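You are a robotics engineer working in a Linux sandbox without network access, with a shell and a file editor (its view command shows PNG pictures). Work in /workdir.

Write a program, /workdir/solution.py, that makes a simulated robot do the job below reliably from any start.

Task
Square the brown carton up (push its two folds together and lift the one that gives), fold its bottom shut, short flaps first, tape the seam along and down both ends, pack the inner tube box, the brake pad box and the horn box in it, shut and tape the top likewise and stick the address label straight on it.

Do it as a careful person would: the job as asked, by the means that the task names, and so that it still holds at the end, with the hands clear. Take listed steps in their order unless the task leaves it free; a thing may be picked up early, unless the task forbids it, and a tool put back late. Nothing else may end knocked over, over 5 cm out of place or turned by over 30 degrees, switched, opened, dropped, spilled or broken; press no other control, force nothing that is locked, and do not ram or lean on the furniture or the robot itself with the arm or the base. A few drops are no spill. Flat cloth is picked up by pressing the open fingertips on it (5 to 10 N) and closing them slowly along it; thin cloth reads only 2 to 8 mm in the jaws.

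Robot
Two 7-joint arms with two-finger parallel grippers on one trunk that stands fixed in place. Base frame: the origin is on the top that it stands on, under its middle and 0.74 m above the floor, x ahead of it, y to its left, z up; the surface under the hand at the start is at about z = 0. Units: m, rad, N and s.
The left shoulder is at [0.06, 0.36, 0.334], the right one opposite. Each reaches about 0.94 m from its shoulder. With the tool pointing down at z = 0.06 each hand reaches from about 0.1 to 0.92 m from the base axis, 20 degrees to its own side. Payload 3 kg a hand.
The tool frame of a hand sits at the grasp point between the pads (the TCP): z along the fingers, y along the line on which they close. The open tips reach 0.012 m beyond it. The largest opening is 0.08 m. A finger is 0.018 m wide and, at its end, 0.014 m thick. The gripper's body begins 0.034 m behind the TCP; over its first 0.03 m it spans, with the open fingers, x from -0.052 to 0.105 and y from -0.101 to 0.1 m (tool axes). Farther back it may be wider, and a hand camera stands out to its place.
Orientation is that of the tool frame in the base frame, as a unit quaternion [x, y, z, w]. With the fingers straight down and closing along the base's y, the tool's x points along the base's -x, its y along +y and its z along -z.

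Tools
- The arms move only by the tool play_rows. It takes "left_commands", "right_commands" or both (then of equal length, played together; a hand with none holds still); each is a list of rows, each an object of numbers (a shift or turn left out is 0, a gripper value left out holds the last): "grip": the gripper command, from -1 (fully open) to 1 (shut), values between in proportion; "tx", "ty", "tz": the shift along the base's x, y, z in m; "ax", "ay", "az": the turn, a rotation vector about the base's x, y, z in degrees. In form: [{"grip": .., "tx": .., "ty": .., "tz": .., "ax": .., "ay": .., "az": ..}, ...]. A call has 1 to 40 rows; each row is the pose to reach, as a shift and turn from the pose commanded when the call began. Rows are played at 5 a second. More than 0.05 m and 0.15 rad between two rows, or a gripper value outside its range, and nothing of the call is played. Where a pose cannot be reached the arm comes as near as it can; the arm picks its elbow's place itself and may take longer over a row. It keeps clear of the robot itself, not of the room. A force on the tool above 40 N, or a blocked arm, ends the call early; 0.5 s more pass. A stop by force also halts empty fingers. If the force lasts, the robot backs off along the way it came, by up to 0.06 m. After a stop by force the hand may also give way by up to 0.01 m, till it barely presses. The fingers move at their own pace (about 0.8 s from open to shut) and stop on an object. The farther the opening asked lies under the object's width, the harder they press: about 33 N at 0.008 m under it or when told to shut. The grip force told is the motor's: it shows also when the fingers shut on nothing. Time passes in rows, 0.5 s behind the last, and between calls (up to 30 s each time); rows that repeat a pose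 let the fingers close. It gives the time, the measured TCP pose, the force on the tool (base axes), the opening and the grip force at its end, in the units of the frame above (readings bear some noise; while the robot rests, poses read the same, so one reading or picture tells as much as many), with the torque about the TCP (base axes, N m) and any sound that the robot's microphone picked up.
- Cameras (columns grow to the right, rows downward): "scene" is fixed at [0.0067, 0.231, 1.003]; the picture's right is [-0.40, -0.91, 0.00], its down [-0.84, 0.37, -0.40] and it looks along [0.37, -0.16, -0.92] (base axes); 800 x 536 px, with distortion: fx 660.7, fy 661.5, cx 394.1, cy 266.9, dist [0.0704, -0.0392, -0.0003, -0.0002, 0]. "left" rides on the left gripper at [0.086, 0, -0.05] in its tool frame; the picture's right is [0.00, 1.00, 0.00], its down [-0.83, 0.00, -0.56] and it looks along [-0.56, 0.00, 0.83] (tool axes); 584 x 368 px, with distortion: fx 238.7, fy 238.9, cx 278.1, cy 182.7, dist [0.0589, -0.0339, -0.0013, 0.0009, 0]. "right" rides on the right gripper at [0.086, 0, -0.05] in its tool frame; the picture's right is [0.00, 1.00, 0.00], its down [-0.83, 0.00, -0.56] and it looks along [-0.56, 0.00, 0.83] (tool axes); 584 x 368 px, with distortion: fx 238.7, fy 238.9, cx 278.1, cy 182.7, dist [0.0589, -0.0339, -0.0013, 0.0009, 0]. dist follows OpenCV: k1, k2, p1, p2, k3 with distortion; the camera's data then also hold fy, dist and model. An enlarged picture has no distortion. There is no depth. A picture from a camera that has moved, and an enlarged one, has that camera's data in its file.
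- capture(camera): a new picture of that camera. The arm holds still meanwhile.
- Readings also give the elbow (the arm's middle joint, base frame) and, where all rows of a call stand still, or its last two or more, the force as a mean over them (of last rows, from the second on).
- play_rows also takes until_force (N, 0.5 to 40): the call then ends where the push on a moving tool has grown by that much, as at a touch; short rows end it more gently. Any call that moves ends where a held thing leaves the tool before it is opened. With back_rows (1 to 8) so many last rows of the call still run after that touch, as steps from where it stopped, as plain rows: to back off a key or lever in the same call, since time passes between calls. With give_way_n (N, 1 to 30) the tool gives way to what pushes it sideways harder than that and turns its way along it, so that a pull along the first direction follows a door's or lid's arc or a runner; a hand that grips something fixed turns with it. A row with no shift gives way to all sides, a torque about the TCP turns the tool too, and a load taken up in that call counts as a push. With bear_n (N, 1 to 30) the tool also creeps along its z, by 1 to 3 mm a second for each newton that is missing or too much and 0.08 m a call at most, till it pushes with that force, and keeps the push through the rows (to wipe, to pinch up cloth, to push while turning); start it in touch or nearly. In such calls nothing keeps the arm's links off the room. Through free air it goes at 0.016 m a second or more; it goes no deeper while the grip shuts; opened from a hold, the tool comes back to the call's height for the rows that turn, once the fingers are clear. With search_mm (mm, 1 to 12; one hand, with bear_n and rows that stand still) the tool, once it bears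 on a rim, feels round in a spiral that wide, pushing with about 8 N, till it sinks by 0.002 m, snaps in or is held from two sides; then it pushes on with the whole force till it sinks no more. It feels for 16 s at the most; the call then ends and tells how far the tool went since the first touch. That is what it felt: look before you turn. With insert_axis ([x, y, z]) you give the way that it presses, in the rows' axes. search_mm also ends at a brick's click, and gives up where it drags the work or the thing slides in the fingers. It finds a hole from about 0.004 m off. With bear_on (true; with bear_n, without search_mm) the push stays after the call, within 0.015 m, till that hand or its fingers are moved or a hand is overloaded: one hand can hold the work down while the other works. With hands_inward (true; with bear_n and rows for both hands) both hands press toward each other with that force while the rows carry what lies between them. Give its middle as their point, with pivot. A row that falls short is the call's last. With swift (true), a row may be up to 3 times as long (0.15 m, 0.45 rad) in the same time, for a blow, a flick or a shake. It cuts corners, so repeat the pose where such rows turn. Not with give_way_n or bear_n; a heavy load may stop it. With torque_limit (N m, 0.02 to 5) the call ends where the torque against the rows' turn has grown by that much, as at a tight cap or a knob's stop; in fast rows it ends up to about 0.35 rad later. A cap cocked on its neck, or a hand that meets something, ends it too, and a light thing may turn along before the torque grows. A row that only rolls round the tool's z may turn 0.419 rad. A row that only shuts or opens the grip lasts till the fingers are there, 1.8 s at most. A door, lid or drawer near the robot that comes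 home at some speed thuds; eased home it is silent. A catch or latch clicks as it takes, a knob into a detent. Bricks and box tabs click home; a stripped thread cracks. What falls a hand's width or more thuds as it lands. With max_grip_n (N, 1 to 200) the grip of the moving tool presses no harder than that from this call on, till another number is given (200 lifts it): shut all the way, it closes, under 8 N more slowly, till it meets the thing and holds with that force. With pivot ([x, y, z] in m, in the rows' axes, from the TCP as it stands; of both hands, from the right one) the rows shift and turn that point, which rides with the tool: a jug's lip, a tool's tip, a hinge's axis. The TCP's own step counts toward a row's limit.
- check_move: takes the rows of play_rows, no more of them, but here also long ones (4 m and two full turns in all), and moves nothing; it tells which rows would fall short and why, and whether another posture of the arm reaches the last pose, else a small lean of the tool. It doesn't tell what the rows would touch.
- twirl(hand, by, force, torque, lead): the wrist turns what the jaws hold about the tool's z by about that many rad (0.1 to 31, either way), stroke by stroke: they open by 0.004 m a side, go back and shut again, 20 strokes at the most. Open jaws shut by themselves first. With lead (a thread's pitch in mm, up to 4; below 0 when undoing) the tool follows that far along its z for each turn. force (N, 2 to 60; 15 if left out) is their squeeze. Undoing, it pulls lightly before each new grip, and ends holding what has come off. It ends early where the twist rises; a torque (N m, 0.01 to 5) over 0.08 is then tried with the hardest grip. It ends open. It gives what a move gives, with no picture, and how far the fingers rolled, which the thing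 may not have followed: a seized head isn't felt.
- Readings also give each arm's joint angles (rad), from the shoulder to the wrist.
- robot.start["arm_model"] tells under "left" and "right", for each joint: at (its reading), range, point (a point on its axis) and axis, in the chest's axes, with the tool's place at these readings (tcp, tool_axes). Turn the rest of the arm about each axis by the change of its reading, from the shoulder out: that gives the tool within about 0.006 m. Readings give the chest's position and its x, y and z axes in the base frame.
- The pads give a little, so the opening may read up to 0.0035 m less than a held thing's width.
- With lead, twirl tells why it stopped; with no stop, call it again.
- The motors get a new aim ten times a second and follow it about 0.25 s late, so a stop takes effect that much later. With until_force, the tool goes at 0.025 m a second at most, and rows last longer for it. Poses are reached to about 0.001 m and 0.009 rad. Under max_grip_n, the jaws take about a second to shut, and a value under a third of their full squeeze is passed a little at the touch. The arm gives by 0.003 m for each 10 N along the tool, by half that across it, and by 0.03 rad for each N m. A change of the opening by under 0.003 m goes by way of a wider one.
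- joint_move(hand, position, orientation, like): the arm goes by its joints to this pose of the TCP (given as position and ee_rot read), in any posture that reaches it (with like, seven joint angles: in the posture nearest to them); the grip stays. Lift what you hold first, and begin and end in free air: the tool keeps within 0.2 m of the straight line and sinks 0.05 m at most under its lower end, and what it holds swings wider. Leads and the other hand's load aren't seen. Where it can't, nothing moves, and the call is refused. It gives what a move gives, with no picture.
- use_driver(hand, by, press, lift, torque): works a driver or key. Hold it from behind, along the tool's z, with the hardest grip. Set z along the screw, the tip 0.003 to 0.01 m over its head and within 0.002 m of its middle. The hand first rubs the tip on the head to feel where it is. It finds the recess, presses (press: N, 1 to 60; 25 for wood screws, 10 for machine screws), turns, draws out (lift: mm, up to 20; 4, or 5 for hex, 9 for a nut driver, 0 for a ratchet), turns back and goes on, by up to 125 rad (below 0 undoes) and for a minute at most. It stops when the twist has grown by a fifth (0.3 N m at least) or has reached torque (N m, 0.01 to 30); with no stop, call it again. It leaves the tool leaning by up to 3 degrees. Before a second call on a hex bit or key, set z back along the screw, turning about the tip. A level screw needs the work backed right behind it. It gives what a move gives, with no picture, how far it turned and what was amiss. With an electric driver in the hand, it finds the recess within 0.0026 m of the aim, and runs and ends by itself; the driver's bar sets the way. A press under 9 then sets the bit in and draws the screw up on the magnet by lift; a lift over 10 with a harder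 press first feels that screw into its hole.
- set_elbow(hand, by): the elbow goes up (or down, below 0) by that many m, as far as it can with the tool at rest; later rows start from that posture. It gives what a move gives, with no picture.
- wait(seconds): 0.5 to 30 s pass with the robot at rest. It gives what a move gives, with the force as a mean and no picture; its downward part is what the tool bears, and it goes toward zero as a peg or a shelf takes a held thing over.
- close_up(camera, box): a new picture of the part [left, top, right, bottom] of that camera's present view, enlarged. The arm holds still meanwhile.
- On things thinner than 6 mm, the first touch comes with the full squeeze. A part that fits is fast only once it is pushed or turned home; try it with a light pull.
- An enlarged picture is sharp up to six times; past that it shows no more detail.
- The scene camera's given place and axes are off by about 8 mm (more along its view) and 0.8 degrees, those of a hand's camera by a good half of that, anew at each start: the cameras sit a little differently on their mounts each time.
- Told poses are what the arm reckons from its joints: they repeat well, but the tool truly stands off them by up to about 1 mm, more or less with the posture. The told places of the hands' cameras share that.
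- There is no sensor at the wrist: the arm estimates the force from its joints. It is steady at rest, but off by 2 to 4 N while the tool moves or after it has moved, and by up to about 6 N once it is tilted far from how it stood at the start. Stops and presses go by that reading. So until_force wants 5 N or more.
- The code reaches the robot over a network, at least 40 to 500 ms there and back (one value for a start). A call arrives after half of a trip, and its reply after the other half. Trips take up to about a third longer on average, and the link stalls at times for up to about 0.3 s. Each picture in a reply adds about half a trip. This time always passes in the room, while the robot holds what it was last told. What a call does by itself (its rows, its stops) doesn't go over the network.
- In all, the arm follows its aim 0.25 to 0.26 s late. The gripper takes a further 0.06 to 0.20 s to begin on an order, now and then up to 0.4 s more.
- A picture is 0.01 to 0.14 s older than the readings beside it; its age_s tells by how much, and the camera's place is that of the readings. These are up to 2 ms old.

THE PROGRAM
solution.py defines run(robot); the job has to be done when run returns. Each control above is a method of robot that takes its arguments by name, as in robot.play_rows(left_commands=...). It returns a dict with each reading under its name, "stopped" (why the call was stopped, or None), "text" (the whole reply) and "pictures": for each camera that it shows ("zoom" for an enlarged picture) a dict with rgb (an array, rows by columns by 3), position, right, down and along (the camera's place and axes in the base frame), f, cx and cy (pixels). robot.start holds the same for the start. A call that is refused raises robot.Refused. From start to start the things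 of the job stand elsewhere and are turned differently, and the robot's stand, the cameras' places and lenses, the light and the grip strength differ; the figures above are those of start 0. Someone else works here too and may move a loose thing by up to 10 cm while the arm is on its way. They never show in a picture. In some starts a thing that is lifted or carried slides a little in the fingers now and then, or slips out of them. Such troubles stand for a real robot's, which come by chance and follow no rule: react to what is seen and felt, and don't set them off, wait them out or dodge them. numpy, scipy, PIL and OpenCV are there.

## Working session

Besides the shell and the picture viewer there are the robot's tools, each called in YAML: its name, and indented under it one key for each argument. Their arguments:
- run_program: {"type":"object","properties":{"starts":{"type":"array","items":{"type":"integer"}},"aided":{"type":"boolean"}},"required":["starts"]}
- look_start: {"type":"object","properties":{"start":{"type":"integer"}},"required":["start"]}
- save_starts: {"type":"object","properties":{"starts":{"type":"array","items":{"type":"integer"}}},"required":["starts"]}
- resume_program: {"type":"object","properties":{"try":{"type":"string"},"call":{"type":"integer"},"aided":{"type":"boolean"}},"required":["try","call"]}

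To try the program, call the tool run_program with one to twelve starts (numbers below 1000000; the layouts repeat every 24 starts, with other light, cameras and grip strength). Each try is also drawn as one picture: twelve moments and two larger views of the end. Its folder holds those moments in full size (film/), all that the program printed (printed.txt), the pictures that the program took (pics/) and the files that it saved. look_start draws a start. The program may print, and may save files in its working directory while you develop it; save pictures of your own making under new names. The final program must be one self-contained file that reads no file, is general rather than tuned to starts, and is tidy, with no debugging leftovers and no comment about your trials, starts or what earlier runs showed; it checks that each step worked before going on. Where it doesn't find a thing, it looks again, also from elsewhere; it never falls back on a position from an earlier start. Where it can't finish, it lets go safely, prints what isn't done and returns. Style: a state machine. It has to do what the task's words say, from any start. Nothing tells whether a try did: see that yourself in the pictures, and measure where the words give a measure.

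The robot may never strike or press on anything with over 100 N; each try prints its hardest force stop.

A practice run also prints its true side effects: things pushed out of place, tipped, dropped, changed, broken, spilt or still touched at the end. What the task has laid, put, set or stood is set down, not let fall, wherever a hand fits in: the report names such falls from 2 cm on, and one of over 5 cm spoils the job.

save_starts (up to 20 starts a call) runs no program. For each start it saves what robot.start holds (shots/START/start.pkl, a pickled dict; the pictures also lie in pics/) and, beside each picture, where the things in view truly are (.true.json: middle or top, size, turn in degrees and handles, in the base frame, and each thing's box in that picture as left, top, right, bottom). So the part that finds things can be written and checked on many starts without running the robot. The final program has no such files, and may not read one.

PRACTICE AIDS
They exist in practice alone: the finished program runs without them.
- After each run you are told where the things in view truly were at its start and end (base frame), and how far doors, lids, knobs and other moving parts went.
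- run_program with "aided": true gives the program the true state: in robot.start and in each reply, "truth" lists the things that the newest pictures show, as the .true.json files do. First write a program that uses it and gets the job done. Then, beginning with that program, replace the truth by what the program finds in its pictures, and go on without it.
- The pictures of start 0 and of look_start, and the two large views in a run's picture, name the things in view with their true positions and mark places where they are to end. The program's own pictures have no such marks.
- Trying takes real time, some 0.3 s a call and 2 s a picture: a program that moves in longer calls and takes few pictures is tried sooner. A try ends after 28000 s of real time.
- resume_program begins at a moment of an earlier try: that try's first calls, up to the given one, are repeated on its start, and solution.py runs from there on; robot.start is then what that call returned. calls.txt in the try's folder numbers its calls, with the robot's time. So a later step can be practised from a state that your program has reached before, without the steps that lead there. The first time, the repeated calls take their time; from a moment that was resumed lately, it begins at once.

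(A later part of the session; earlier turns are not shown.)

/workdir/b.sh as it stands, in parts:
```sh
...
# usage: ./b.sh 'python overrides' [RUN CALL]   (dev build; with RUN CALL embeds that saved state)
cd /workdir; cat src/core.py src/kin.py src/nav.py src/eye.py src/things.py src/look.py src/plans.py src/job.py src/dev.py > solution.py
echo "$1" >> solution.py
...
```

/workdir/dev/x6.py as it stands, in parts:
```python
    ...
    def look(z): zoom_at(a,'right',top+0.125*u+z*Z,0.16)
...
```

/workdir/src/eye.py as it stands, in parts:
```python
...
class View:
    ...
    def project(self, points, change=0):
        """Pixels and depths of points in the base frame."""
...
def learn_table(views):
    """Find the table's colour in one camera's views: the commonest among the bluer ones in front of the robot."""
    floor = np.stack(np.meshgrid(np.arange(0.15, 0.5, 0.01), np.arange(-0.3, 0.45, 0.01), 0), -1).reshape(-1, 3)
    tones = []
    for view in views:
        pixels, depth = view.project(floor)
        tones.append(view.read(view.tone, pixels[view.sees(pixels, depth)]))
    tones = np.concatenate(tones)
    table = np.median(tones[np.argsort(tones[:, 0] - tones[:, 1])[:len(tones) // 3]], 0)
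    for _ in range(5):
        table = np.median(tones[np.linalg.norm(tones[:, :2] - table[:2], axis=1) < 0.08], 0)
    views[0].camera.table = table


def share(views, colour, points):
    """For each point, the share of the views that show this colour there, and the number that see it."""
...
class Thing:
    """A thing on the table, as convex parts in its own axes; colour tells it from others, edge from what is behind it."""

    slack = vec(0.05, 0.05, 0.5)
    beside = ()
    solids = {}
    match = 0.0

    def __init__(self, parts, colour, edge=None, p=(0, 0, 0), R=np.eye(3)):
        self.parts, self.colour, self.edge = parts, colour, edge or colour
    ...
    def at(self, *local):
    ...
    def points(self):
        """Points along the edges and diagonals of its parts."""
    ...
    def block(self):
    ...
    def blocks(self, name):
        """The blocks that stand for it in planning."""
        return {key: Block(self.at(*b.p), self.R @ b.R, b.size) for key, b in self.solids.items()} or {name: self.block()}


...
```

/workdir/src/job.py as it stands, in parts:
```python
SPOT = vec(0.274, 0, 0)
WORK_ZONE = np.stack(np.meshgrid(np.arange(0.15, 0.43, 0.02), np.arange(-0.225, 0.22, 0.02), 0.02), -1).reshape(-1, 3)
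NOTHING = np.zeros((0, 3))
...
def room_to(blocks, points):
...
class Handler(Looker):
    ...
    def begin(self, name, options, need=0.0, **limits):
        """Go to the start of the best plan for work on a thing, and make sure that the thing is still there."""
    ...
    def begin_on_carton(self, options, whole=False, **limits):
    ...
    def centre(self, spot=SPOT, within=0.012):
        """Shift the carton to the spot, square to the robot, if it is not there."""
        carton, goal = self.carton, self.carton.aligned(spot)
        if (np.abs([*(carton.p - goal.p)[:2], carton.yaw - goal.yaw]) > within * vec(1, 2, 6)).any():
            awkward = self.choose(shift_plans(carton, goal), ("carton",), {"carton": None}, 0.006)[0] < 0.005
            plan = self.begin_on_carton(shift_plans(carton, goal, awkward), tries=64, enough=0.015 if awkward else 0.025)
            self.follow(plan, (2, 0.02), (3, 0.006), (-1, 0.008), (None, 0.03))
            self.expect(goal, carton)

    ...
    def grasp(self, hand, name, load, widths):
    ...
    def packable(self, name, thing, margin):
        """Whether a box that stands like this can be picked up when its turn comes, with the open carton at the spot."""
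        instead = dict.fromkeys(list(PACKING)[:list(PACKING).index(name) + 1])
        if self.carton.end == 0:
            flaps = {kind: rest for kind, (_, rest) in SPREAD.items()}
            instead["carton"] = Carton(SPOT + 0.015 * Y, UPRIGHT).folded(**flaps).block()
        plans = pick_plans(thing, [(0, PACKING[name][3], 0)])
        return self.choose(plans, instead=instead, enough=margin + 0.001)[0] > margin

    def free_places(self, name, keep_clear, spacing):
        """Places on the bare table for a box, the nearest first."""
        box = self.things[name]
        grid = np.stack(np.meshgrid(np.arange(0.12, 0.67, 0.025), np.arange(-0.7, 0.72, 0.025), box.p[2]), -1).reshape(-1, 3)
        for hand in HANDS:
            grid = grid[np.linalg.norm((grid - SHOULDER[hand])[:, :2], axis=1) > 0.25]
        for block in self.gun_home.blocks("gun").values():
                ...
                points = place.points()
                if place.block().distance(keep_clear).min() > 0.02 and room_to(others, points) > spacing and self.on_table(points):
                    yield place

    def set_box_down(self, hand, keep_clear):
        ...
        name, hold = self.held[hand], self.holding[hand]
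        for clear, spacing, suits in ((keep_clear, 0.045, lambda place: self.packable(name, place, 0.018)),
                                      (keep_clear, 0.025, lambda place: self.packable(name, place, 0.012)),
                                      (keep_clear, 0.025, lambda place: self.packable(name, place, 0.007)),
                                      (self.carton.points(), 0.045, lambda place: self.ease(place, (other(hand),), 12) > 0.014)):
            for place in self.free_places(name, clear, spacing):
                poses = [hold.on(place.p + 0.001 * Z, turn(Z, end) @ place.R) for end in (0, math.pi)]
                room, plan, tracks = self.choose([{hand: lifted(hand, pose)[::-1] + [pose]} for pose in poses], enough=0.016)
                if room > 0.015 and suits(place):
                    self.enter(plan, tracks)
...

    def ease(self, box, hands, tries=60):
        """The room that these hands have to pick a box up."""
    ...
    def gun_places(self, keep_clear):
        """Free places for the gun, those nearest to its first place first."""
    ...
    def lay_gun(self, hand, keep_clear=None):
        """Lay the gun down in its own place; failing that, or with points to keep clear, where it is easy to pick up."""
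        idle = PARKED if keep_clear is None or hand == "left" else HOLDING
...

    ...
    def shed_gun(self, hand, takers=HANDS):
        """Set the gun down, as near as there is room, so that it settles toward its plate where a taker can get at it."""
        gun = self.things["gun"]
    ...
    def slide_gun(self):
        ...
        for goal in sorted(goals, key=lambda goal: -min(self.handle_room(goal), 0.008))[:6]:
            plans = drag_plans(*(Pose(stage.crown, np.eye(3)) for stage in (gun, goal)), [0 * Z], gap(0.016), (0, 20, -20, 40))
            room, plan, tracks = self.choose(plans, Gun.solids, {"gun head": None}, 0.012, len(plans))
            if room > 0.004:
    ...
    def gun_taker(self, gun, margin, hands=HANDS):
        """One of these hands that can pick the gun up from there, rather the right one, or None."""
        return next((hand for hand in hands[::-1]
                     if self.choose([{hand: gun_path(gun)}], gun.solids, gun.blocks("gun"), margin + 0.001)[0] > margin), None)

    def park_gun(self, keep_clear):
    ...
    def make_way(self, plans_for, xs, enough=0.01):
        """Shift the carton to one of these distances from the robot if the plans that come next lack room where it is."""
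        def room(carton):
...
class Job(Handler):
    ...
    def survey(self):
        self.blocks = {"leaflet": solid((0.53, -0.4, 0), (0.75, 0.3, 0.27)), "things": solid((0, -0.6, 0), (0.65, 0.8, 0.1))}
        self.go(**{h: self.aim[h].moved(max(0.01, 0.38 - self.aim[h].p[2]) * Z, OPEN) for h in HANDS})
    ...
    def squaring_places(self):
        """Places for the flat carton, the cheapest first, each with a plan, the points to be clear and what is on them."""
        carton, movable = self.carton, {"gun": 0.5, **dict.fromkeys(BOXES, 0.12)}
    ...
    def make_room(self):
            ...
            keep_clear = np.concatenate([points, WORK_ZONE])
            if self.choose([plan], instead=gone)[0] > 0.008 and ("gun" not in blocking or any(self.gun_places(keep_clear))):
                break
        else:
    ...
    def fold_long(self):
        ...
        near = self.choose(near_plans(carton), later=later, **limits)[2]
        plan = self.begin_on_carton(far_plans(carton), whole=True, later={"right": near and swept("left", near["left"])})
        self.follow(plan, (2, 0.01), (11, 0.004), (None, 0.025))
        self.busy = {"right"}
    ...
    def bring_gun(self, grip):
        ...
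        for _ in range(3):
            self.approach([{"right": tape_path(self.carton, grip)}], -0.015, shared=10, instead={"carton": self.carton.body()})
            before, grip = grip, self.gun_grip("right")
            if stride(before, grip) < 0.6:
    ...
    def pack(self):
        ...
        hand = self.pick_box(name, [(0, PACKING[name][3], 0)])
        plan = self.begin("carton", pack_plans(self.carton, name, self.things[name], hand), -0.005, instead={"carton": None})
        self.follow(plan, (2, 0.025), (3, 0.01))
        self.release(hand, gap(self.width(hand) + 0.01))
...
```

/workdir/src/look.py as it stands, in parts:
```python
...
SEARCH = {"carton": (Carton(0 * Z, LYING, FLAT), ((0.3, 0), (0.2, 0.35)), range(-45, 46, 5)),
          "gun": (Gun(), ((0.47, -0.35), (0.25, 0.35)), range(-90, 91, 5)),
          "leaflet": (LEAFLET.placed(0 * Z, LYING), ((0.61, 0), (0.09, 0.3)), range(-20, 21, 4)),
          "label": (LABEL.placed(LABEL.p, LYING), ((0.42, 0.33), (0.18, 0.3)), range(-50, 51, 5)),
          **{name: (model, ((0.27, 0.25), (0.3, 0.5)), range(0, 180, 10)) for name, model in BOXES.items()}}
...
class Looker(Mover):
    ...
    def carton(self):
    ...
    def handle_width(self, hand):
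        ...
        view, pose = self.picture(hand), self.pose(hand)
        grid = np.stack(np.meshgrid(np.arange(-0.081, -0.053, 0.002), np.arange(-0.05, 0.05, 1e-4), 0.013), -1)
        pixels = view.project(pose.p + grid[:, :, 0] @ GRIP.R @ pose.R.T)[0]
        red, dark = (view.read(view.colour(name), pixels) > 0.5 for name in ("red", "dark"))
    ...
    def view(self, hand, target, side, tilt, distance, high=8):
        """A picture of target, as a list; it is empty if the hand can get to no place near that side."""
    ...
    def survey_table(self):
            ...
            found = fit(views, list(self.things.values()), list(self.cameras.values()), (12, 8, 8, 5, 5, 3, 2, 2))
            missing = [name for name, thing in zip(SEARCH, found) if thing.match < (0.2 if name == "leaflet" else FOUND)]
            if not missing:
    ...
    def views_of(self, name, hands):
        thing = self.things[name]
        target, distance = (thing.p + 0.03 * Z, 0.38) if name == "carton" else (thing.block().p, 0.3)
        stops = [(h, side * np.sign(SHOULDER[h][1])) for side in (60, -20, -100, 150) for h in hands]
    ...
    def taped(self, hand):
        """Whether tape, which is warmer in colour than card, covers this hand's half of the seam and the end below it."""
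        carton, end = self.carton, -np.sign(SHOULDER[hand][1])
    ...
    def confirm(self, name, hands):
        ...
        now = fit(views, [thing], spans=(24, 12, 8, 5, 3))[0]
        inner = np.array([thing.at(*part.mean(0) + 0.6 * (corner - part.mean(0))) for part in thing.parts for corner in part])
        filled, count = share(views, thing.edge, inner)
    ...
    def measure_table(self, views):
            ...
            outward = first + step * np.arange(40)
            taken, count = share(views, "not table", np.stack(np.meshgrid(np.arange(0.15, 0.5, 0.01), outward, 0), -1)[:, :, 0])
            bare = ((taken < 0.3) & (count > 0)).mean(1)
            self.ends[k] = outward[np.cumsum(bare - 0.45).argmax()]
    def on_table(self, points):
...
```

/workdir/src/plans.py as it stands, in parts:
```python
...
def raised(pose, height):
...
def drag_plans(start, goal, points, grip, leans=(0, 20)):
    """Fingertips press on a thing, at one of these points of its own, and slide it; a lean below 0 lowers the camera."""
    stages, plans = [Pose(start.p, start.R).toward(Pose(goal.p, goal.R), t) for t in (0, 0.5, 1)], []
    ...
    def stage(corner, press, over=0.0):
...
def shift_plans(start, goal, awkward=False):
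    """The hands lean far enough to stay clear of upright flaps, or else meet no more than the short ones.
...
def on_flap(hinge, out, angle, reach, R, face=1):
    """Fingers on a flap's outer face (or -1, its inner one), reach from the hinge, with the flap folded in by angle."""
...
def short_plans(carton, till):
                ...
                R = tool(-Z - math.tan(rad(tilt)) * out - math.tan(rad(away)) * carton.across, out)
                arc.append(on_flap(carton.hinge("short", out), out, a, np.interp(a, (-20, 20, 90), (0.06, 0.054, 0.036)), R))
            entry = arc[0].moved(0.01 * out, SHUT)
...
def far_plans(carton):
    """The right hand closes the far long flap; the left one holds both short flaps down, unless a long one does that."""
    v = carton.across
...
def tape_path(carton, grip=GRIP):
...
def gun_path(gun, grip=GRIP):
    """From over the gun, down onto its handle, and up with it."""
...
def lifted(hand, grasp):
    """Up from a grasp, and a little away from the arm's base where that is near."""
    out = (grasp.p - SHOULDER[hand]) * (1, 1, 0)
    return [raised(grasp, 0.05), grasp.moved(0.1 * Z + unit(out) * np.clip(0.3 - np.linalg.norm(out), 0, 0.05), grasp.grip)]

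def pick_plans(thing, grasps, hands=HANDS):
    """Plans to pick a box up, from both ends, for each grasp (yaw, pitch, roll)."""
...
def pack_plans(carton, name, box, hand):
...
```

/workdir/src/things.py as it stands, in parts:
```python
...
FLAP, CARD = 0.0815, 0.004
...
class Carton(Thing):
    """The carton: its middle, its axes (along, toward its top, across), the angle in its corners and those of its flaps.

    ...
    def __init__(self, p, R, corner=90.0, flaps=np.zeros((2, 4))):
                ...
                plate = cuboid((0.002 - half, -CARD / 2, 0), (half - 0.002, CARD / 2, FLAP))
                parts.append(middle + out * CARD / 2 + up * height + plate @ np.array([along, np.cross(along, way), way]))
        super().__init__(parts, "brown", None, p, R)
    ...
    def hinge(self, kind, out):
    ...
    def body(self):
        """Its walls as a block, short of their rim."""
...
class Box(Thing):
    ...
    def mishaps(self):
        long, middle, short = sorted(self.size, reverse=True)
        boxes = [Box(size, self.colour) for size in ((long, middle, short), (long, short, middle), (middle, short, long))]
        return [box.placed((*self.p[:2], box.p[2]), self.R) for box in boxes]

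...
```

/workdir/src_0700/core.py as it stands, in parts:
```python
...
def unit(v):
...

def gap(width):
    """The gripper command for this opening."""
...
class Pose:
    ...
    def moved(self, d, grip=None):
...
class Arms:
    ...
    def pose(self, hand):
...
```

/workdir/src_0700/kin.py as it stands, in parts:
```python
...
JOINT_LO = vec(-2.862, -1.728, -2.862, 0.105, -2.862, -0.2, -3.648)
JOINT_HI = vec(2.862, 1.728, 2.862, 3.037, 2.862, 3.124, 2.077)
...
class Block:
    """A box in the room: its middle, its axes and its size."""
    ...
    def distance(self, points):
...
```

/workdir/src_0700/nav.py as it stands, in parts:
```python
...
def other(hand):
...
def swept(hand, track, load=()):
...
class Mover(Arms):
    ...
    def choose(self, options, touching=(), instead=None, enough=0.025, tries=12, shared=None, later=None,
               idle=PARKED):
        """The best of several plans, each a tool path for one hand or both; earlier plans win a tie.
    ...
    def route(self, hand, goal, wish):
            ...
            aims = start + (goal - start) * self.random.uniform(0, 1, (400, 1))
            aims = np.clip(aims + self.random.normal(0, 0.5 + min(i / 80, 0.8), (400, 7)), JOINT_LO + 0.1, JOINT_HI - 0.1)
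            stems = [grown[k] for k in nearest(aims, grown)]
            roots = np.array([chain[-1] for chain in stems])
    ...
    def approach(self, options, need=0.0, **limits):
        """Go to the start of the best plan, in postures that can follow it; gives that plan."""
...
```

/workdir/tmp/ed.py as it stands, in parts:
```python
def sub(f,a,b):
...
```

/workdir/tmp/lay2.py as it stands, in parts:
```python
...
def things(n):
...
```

```bash
cd /workdir/tmp; cp ../solution.py before.py; cat > p7.py <<'E'
from ed import *
def wrap(f,a,b,ind):
    sub(f,a+' '+b,a+'\n'+' '*ind+b)
sub('nav.py','''            aims = np.clip(aims + self.random.normal(0, 0.5 + min(i / 80, 0.8), (400, 7)), JOINT_LO + 0.1, JOINT_HI - 0.1)
''','''            aims += self.random.normal(0, 0.5 + min(i / 80, 0.8), (400, 7))
            aims = np.clip(aims, JOINT_LO + 0.1, JOINT_HI - 0.1)
''')
sub('eye.py','"""A thing on the table, as convex parts in its own axes; colour tells it from others, edge from what is behind it."""','"""A thing, as convex parts in its own axes; colour tells it from others, edge from what is behind it."""')
sub('eye.py','''        return {key: Block(self.at(*b.p), self.R @ b.R, b.size) for key, b in self.solids.items()} or {name: self.block()}''','''        own = {key: Block(self.at(*b.p), self.R @ b.R, b.size) for key, b in self.solids.items()}
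        return own or {name: self.block()}''')
sub('things.py','"""The carton: its middle, its axes (along, toward its top, across), the angle in its corners and those of its flaps.','"""The carton: its middle, its axes (along, toward its top, across), and the angles of its corners and flaps.')
sub('things.py','''                parts.append(middle + out * CARD / 2 + up * height + plate @ np.array([along, np.cross(along, way), way]))''','''                hinge = middle + out * CARD / 2 + up * height
                parts.append(hinge + plate @ np.array([along, np.cross(along, way), way]))''')
sub('things.py','''        boxes = [Box(size, self.colour) for size in ((long, middle, short), (long, short, middle), (middle, short, long))]
''','''        sizes = (long, middle, short), (long, short, middle), (middle, short, long)
        boxes = [Box(size, self.colour) for size in sizes]
''')
wrap('look.py','missing = [name for name, thing in zip(SEARCH, found)','if thing.match < (0.2',23)
sub('look.py','''"""Whether tape, which is warmer in colour than card, covers this hand's half of the seam and the end below it."""''','''"""Whether tape, warmer in colour than card, covers this hand's half of the seam and the end below it."""''')
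wrap('look.py','0.6 * (corner - part.mean(0)))','for part in thing.parts for corner',26)
sub('look.py','''            taken, count = share(views, "not table", np.stack(np.meshgrid(np.arange(0.15, 0.5, 0.01), outward, 0), -1)[:, :, 0])
''','''            taken, count = share(views, "not table", lattice(np.arange(0.15, 0.5, 0.01), outward, 0))
''')
sub('plans.py','''"""Fingertips press on a thing, at one of these points of its own, and slide it; a lean below 0 lowers the camera."""''','''"""Fingertips press on one of these points of a thing and slide it; a lean below 0 lowers the camera."""''')
sub('plans.py','''                arc.append(on_flap(carton.hinge("short", out), out, a, np.interp(a, (-20, 20, 90), (0.06, 0.054, 0.036)), R))''','''                reach = np.interp(a, (-20, 20, 90), (0.06, 0.054, 0.036))
                arc.append(on_flap(carton.hinge("short", out), out, a, reach, R))''')
sub('plans.py','''"""The right hand closes the far long flap; the left one holds both short flaps down, unless a long one does that."""''','''"""The right hand closes the far long flap; the left one holds the short flaps down, unless a long one does."""''')
sub('plans.py','''    return [raised(grasp, 0.05), grasp.moved(0.1 * Z + unit(out) * np.clip(0.3 - np.linalg.norm(out), 0, 0.05), grasp.grip)]''','''    away = unit(out) * np.clip(0.3 - np.linalg.norm(out), 0, 0.05)
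    return [raised(grasp, 0.05), grasp.moved(0.1 * Z + away, grasp.grip)]''')
sub('job.py','''            plan = self.begin_on_carton(shift_plans(carton, goal, awkward), tries=64, enough=0.015 if awkward else 0.025)
''','''            plans = shift_plans(carton, goal, awkward)
            plan = self.begin_on_carton(plans, tries=64, enough=0.015 if awkward else 0.025)
''')
sub('job.py','''        thing = self.things[name]
        (hand, path), = self.begin(name, pick_plans(thing, grasps, hands), touching''','''        plans = pick_plans(self.things[name], grasps, hands)
        (hand, path), = self.begin(name, plans, touching''')
sub('job.py','"""Whether a box that stands like this can be picked up when its turn comes, with the open carton at the spot."""','"""Whether a box that stands like this can be picked up in its turn, with the open carton at the spot."""')
sub('job.py','np.stack(np.meshgrid(np.arange(0.12, 0.67, 0.025), np.arange(-0.7, 0.72, 0.025), box.p[2]), -1).reshape(-1, 3)','lattice(np.arange(0.12, 0.67, 0.025), np.arange(-0.7, 0.72, 0.025), box.p[2]).reshape(-1, 3)')
sub('job.py','np.stack(np.meshgrid(np.arange(0.15, 0.43, 0.02), np.arange(-0.225, 0.22, 0.02), 0.02), -1).reshape','lattice(np.arange(0.15, 0.43, 0.02), np.arange(-0.225, 0.22, 0.02), 0.02).reshape')
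sub('eye.py','np.stack(np.meshgrid(np.arange(0.15, 0.5, 0.01), np.arange(-0.3, 0.45, 0.01), 0), -1).reshape','lattice(np.arange(0.15, 0.5, 0.01), np.arange(-0.3, 0.45, 0.01), 0).reshape')
sub('look.py','''np.stack(np.meshgrid(np.arange(-0.081, -0.053, 0.002), np.arange(-0.05, 0.05, 1e-4), 0.013), -1)
        pixels = view.project(pose.p + grid[:, :, 0] @''','''lattice(np.arange(-0.081, -0.053, 0.002), np.arange(-0.05, 0.05, 1e-4), 0.013)
        pixels = view.project(pose.p + grid @''')
sub('core.py','''def gap(width):''','''def lattice(xs, ys, z):
    """Level points, a row for each y."""
    return np.stack(np.meshgrid(xs, ys, z), -1)[:, :, 0]


def gap(width):''')
sub('job.py','''                if place.block().distance(keep_clear).min() > 0.02 and room_to(others, points) > spacing and self.on_table(points):
''','''                clear = place.block().distance(keep_clear).min() > 0.02
                if clear and room_to(others, points) > spacing and self.on_table(points):
''')
sub('job.py','''        for clear, spacing, suits in ((keep_clear, 0.045, lambda place: self.packable(name, place, 0.018)),
                                      (keep_clear, 0.025, lambda place: self.packable(name, place, 0.012)),
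                                      (keep_clear, 0.025, lambda place: self.packable(name, place, 0.007)),
                                      (self.carton.points(), 0.045, lambda place: self.ease(place, (other(hand),), 12) > 0.014)):
''','''        wishes = ((keep_clear, 0.045, lambda place: self.packable(name, place, 0.018)),
                  (keep_clear, 0.025, lambda place: self.packable(name, place, 0.012)),
                  (keep_clear, 0.025, lambda place: self.packable(name, place, 0.007)),
                  (self.carton.points(), 0.045, lambda place: self.ease(place, (other(hand),), 12) > 0.014))
        for clear, spacing, suits in wishes:
''')
sub('job.py','''                room, plan, tracks = self.choose([{hand: lifted(hand, pose)[::-1] + [pose]} for pose in poses], enough=0.016)
''','''                plans = [{hand: lifted(hand, pose)[::-1] + [pose]} for pose in poses]
                room, plan, tracks = self.choose(plans, enough=0.016)
''')
sub('job.py','"""Lay the gun down in its own place; failing that, or with points to keep clear, where it is easy to pick up."""','"""Lay the gun in its own place; failing that, or with points to keep clear, where it is easy to pick up."""')
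sub('job.py','"""Set the gun down, as near as there is room, so that it settles toward its plate where a taker can get at it."""','"""Set the gun down nearby, so that it settles toward its plate where a taker can get at it."""')
sub('job.py','''            plans = drag_plans(*(Pose(stage.crown, np.eye(3)) for stage in (gun, goal)), [0 * Z], gap(0.016), (0, 20, -20, 40))
''','''            crowns = [Pose(stage.crown, np.eye(3)) for stage in (gun, goal)]
            plans = drag_plans(*crowns, [0 * Z], gap(0.016), (0, 20, -20, 40))
''')
sub('job.py','''        return next((hand for hand in hands[::-1]
                     if self.choose([{hand: gun_path(gun)}], gun.solids, gun.blocks("gun"), margin + 0.001)[0] > margin), None)
''','''        for hand in hands[::-1]:
            if self.choose([{hand: gun_path(gun)}], gun.solids, gun.blocks("gun"), margin + 0.001)[0] > margin:
                return hand
        return None
''')
sub('job.py','"""Shift the carton to one of these distances from the robot if the plans that come next lack room where it is."""','"""Shift the carton to one of these distances from the robot if the coming plans lack room where it is."""')
wrap('job.py','(0.75, 0.3, 0.27)),','"things": solid',23)
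sub('job.py','"""Places for the flat carton, the cheapest first, each with a plan, the points to be clear and what is on them."""','"""Places for the flat carton, the cheapest first, with a plan, the points to be clear and what is on them."""')
sub('job.py','''            if self.choose([plan], instead=gone)[0] > 0.008 and ("gun" not in blocking or any(self.gun_places(keep_clear))):
''','''            reached = self.choose([plan], instead=gone)[0] > 0.008
            if reached and ("gun" not in blocking or any(self.gun_places(keep_clear))):
''')
sub('job.py','''        plan = self.begin_on_carton(far_plans(carton), whole=True, later={"right": near and swept("left", near["left"])})
''','''        closing = {"right": near and swept("left", near["left"])}
        plan = self.begin_on_carton(far_plans(carton), whole=True, later=closing)
''')
sub('job.py','''            self.approach([{"right": tape_path(self.carton, grip)}], -0.015, shared=10, instead={"carton": self.carton.body()})
''','''            plan = {"right": tape_path(self.carton, grip)}
            self.approach([plan], -0.015, shared=10, instead={"carton": self.carton.body()})
''')
sub('job.py','''        plan = self.begin("carton", pack_plans(self.carton, name, self.things[name], hand), -0.005, instead={"carton": None})
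''','''        plans = pack_plans(self.carton, name, self.things[name], hand)
        plan = self.begin("carton", plans, -0.005, instead={"carton": None})
''')
E
python3 p7.py; cd ..; cat > fin.sh <<'E'
#!/bin/sh
cd /workdir; ./mk.sh src/core.py src/kin.py src/nav.py src/eye.py src/things.py src/look.py src/plans.py src/job.py
awk 'length>120{print FNR":"$0}' solution.py; python3 -c "import solution" && md5sum solution.py
E
chmod +x fin.sh; cp -r src src_0925; ./b.sh ''; cp solution.py tmp/sol_dry.py; cat tmp/all.sh; (SOL=/workdir/tmp/sol_dry.py timeout 500 tmp/all.sh 0 7; python3 tmp/sm.py 0 0 7) 2>&1 | tail -20; ./fin.sh
```

```text
#!/bin/sh
# dry-run the given starts, two at a time
cd /workdir; for n in "$@"; do echo $n; done | OMP_NUM_THREADS=1 OPENBLAS_NUM_THREADS=1 xargs -P2 -I{} sh -c 'python3 tmp/dry.py {} > tmp/o{}.txt 2>&1'
== 0 moves ['l-horn', 'l-inne', 'r-gun'] | end: 476 finish:
== 7 moves ['l-brak', 'l-horn', 'l-inne'] | end: 456 finish:
a45a0a896300a95b8f8e58b3fcfbee30  solution.py
```

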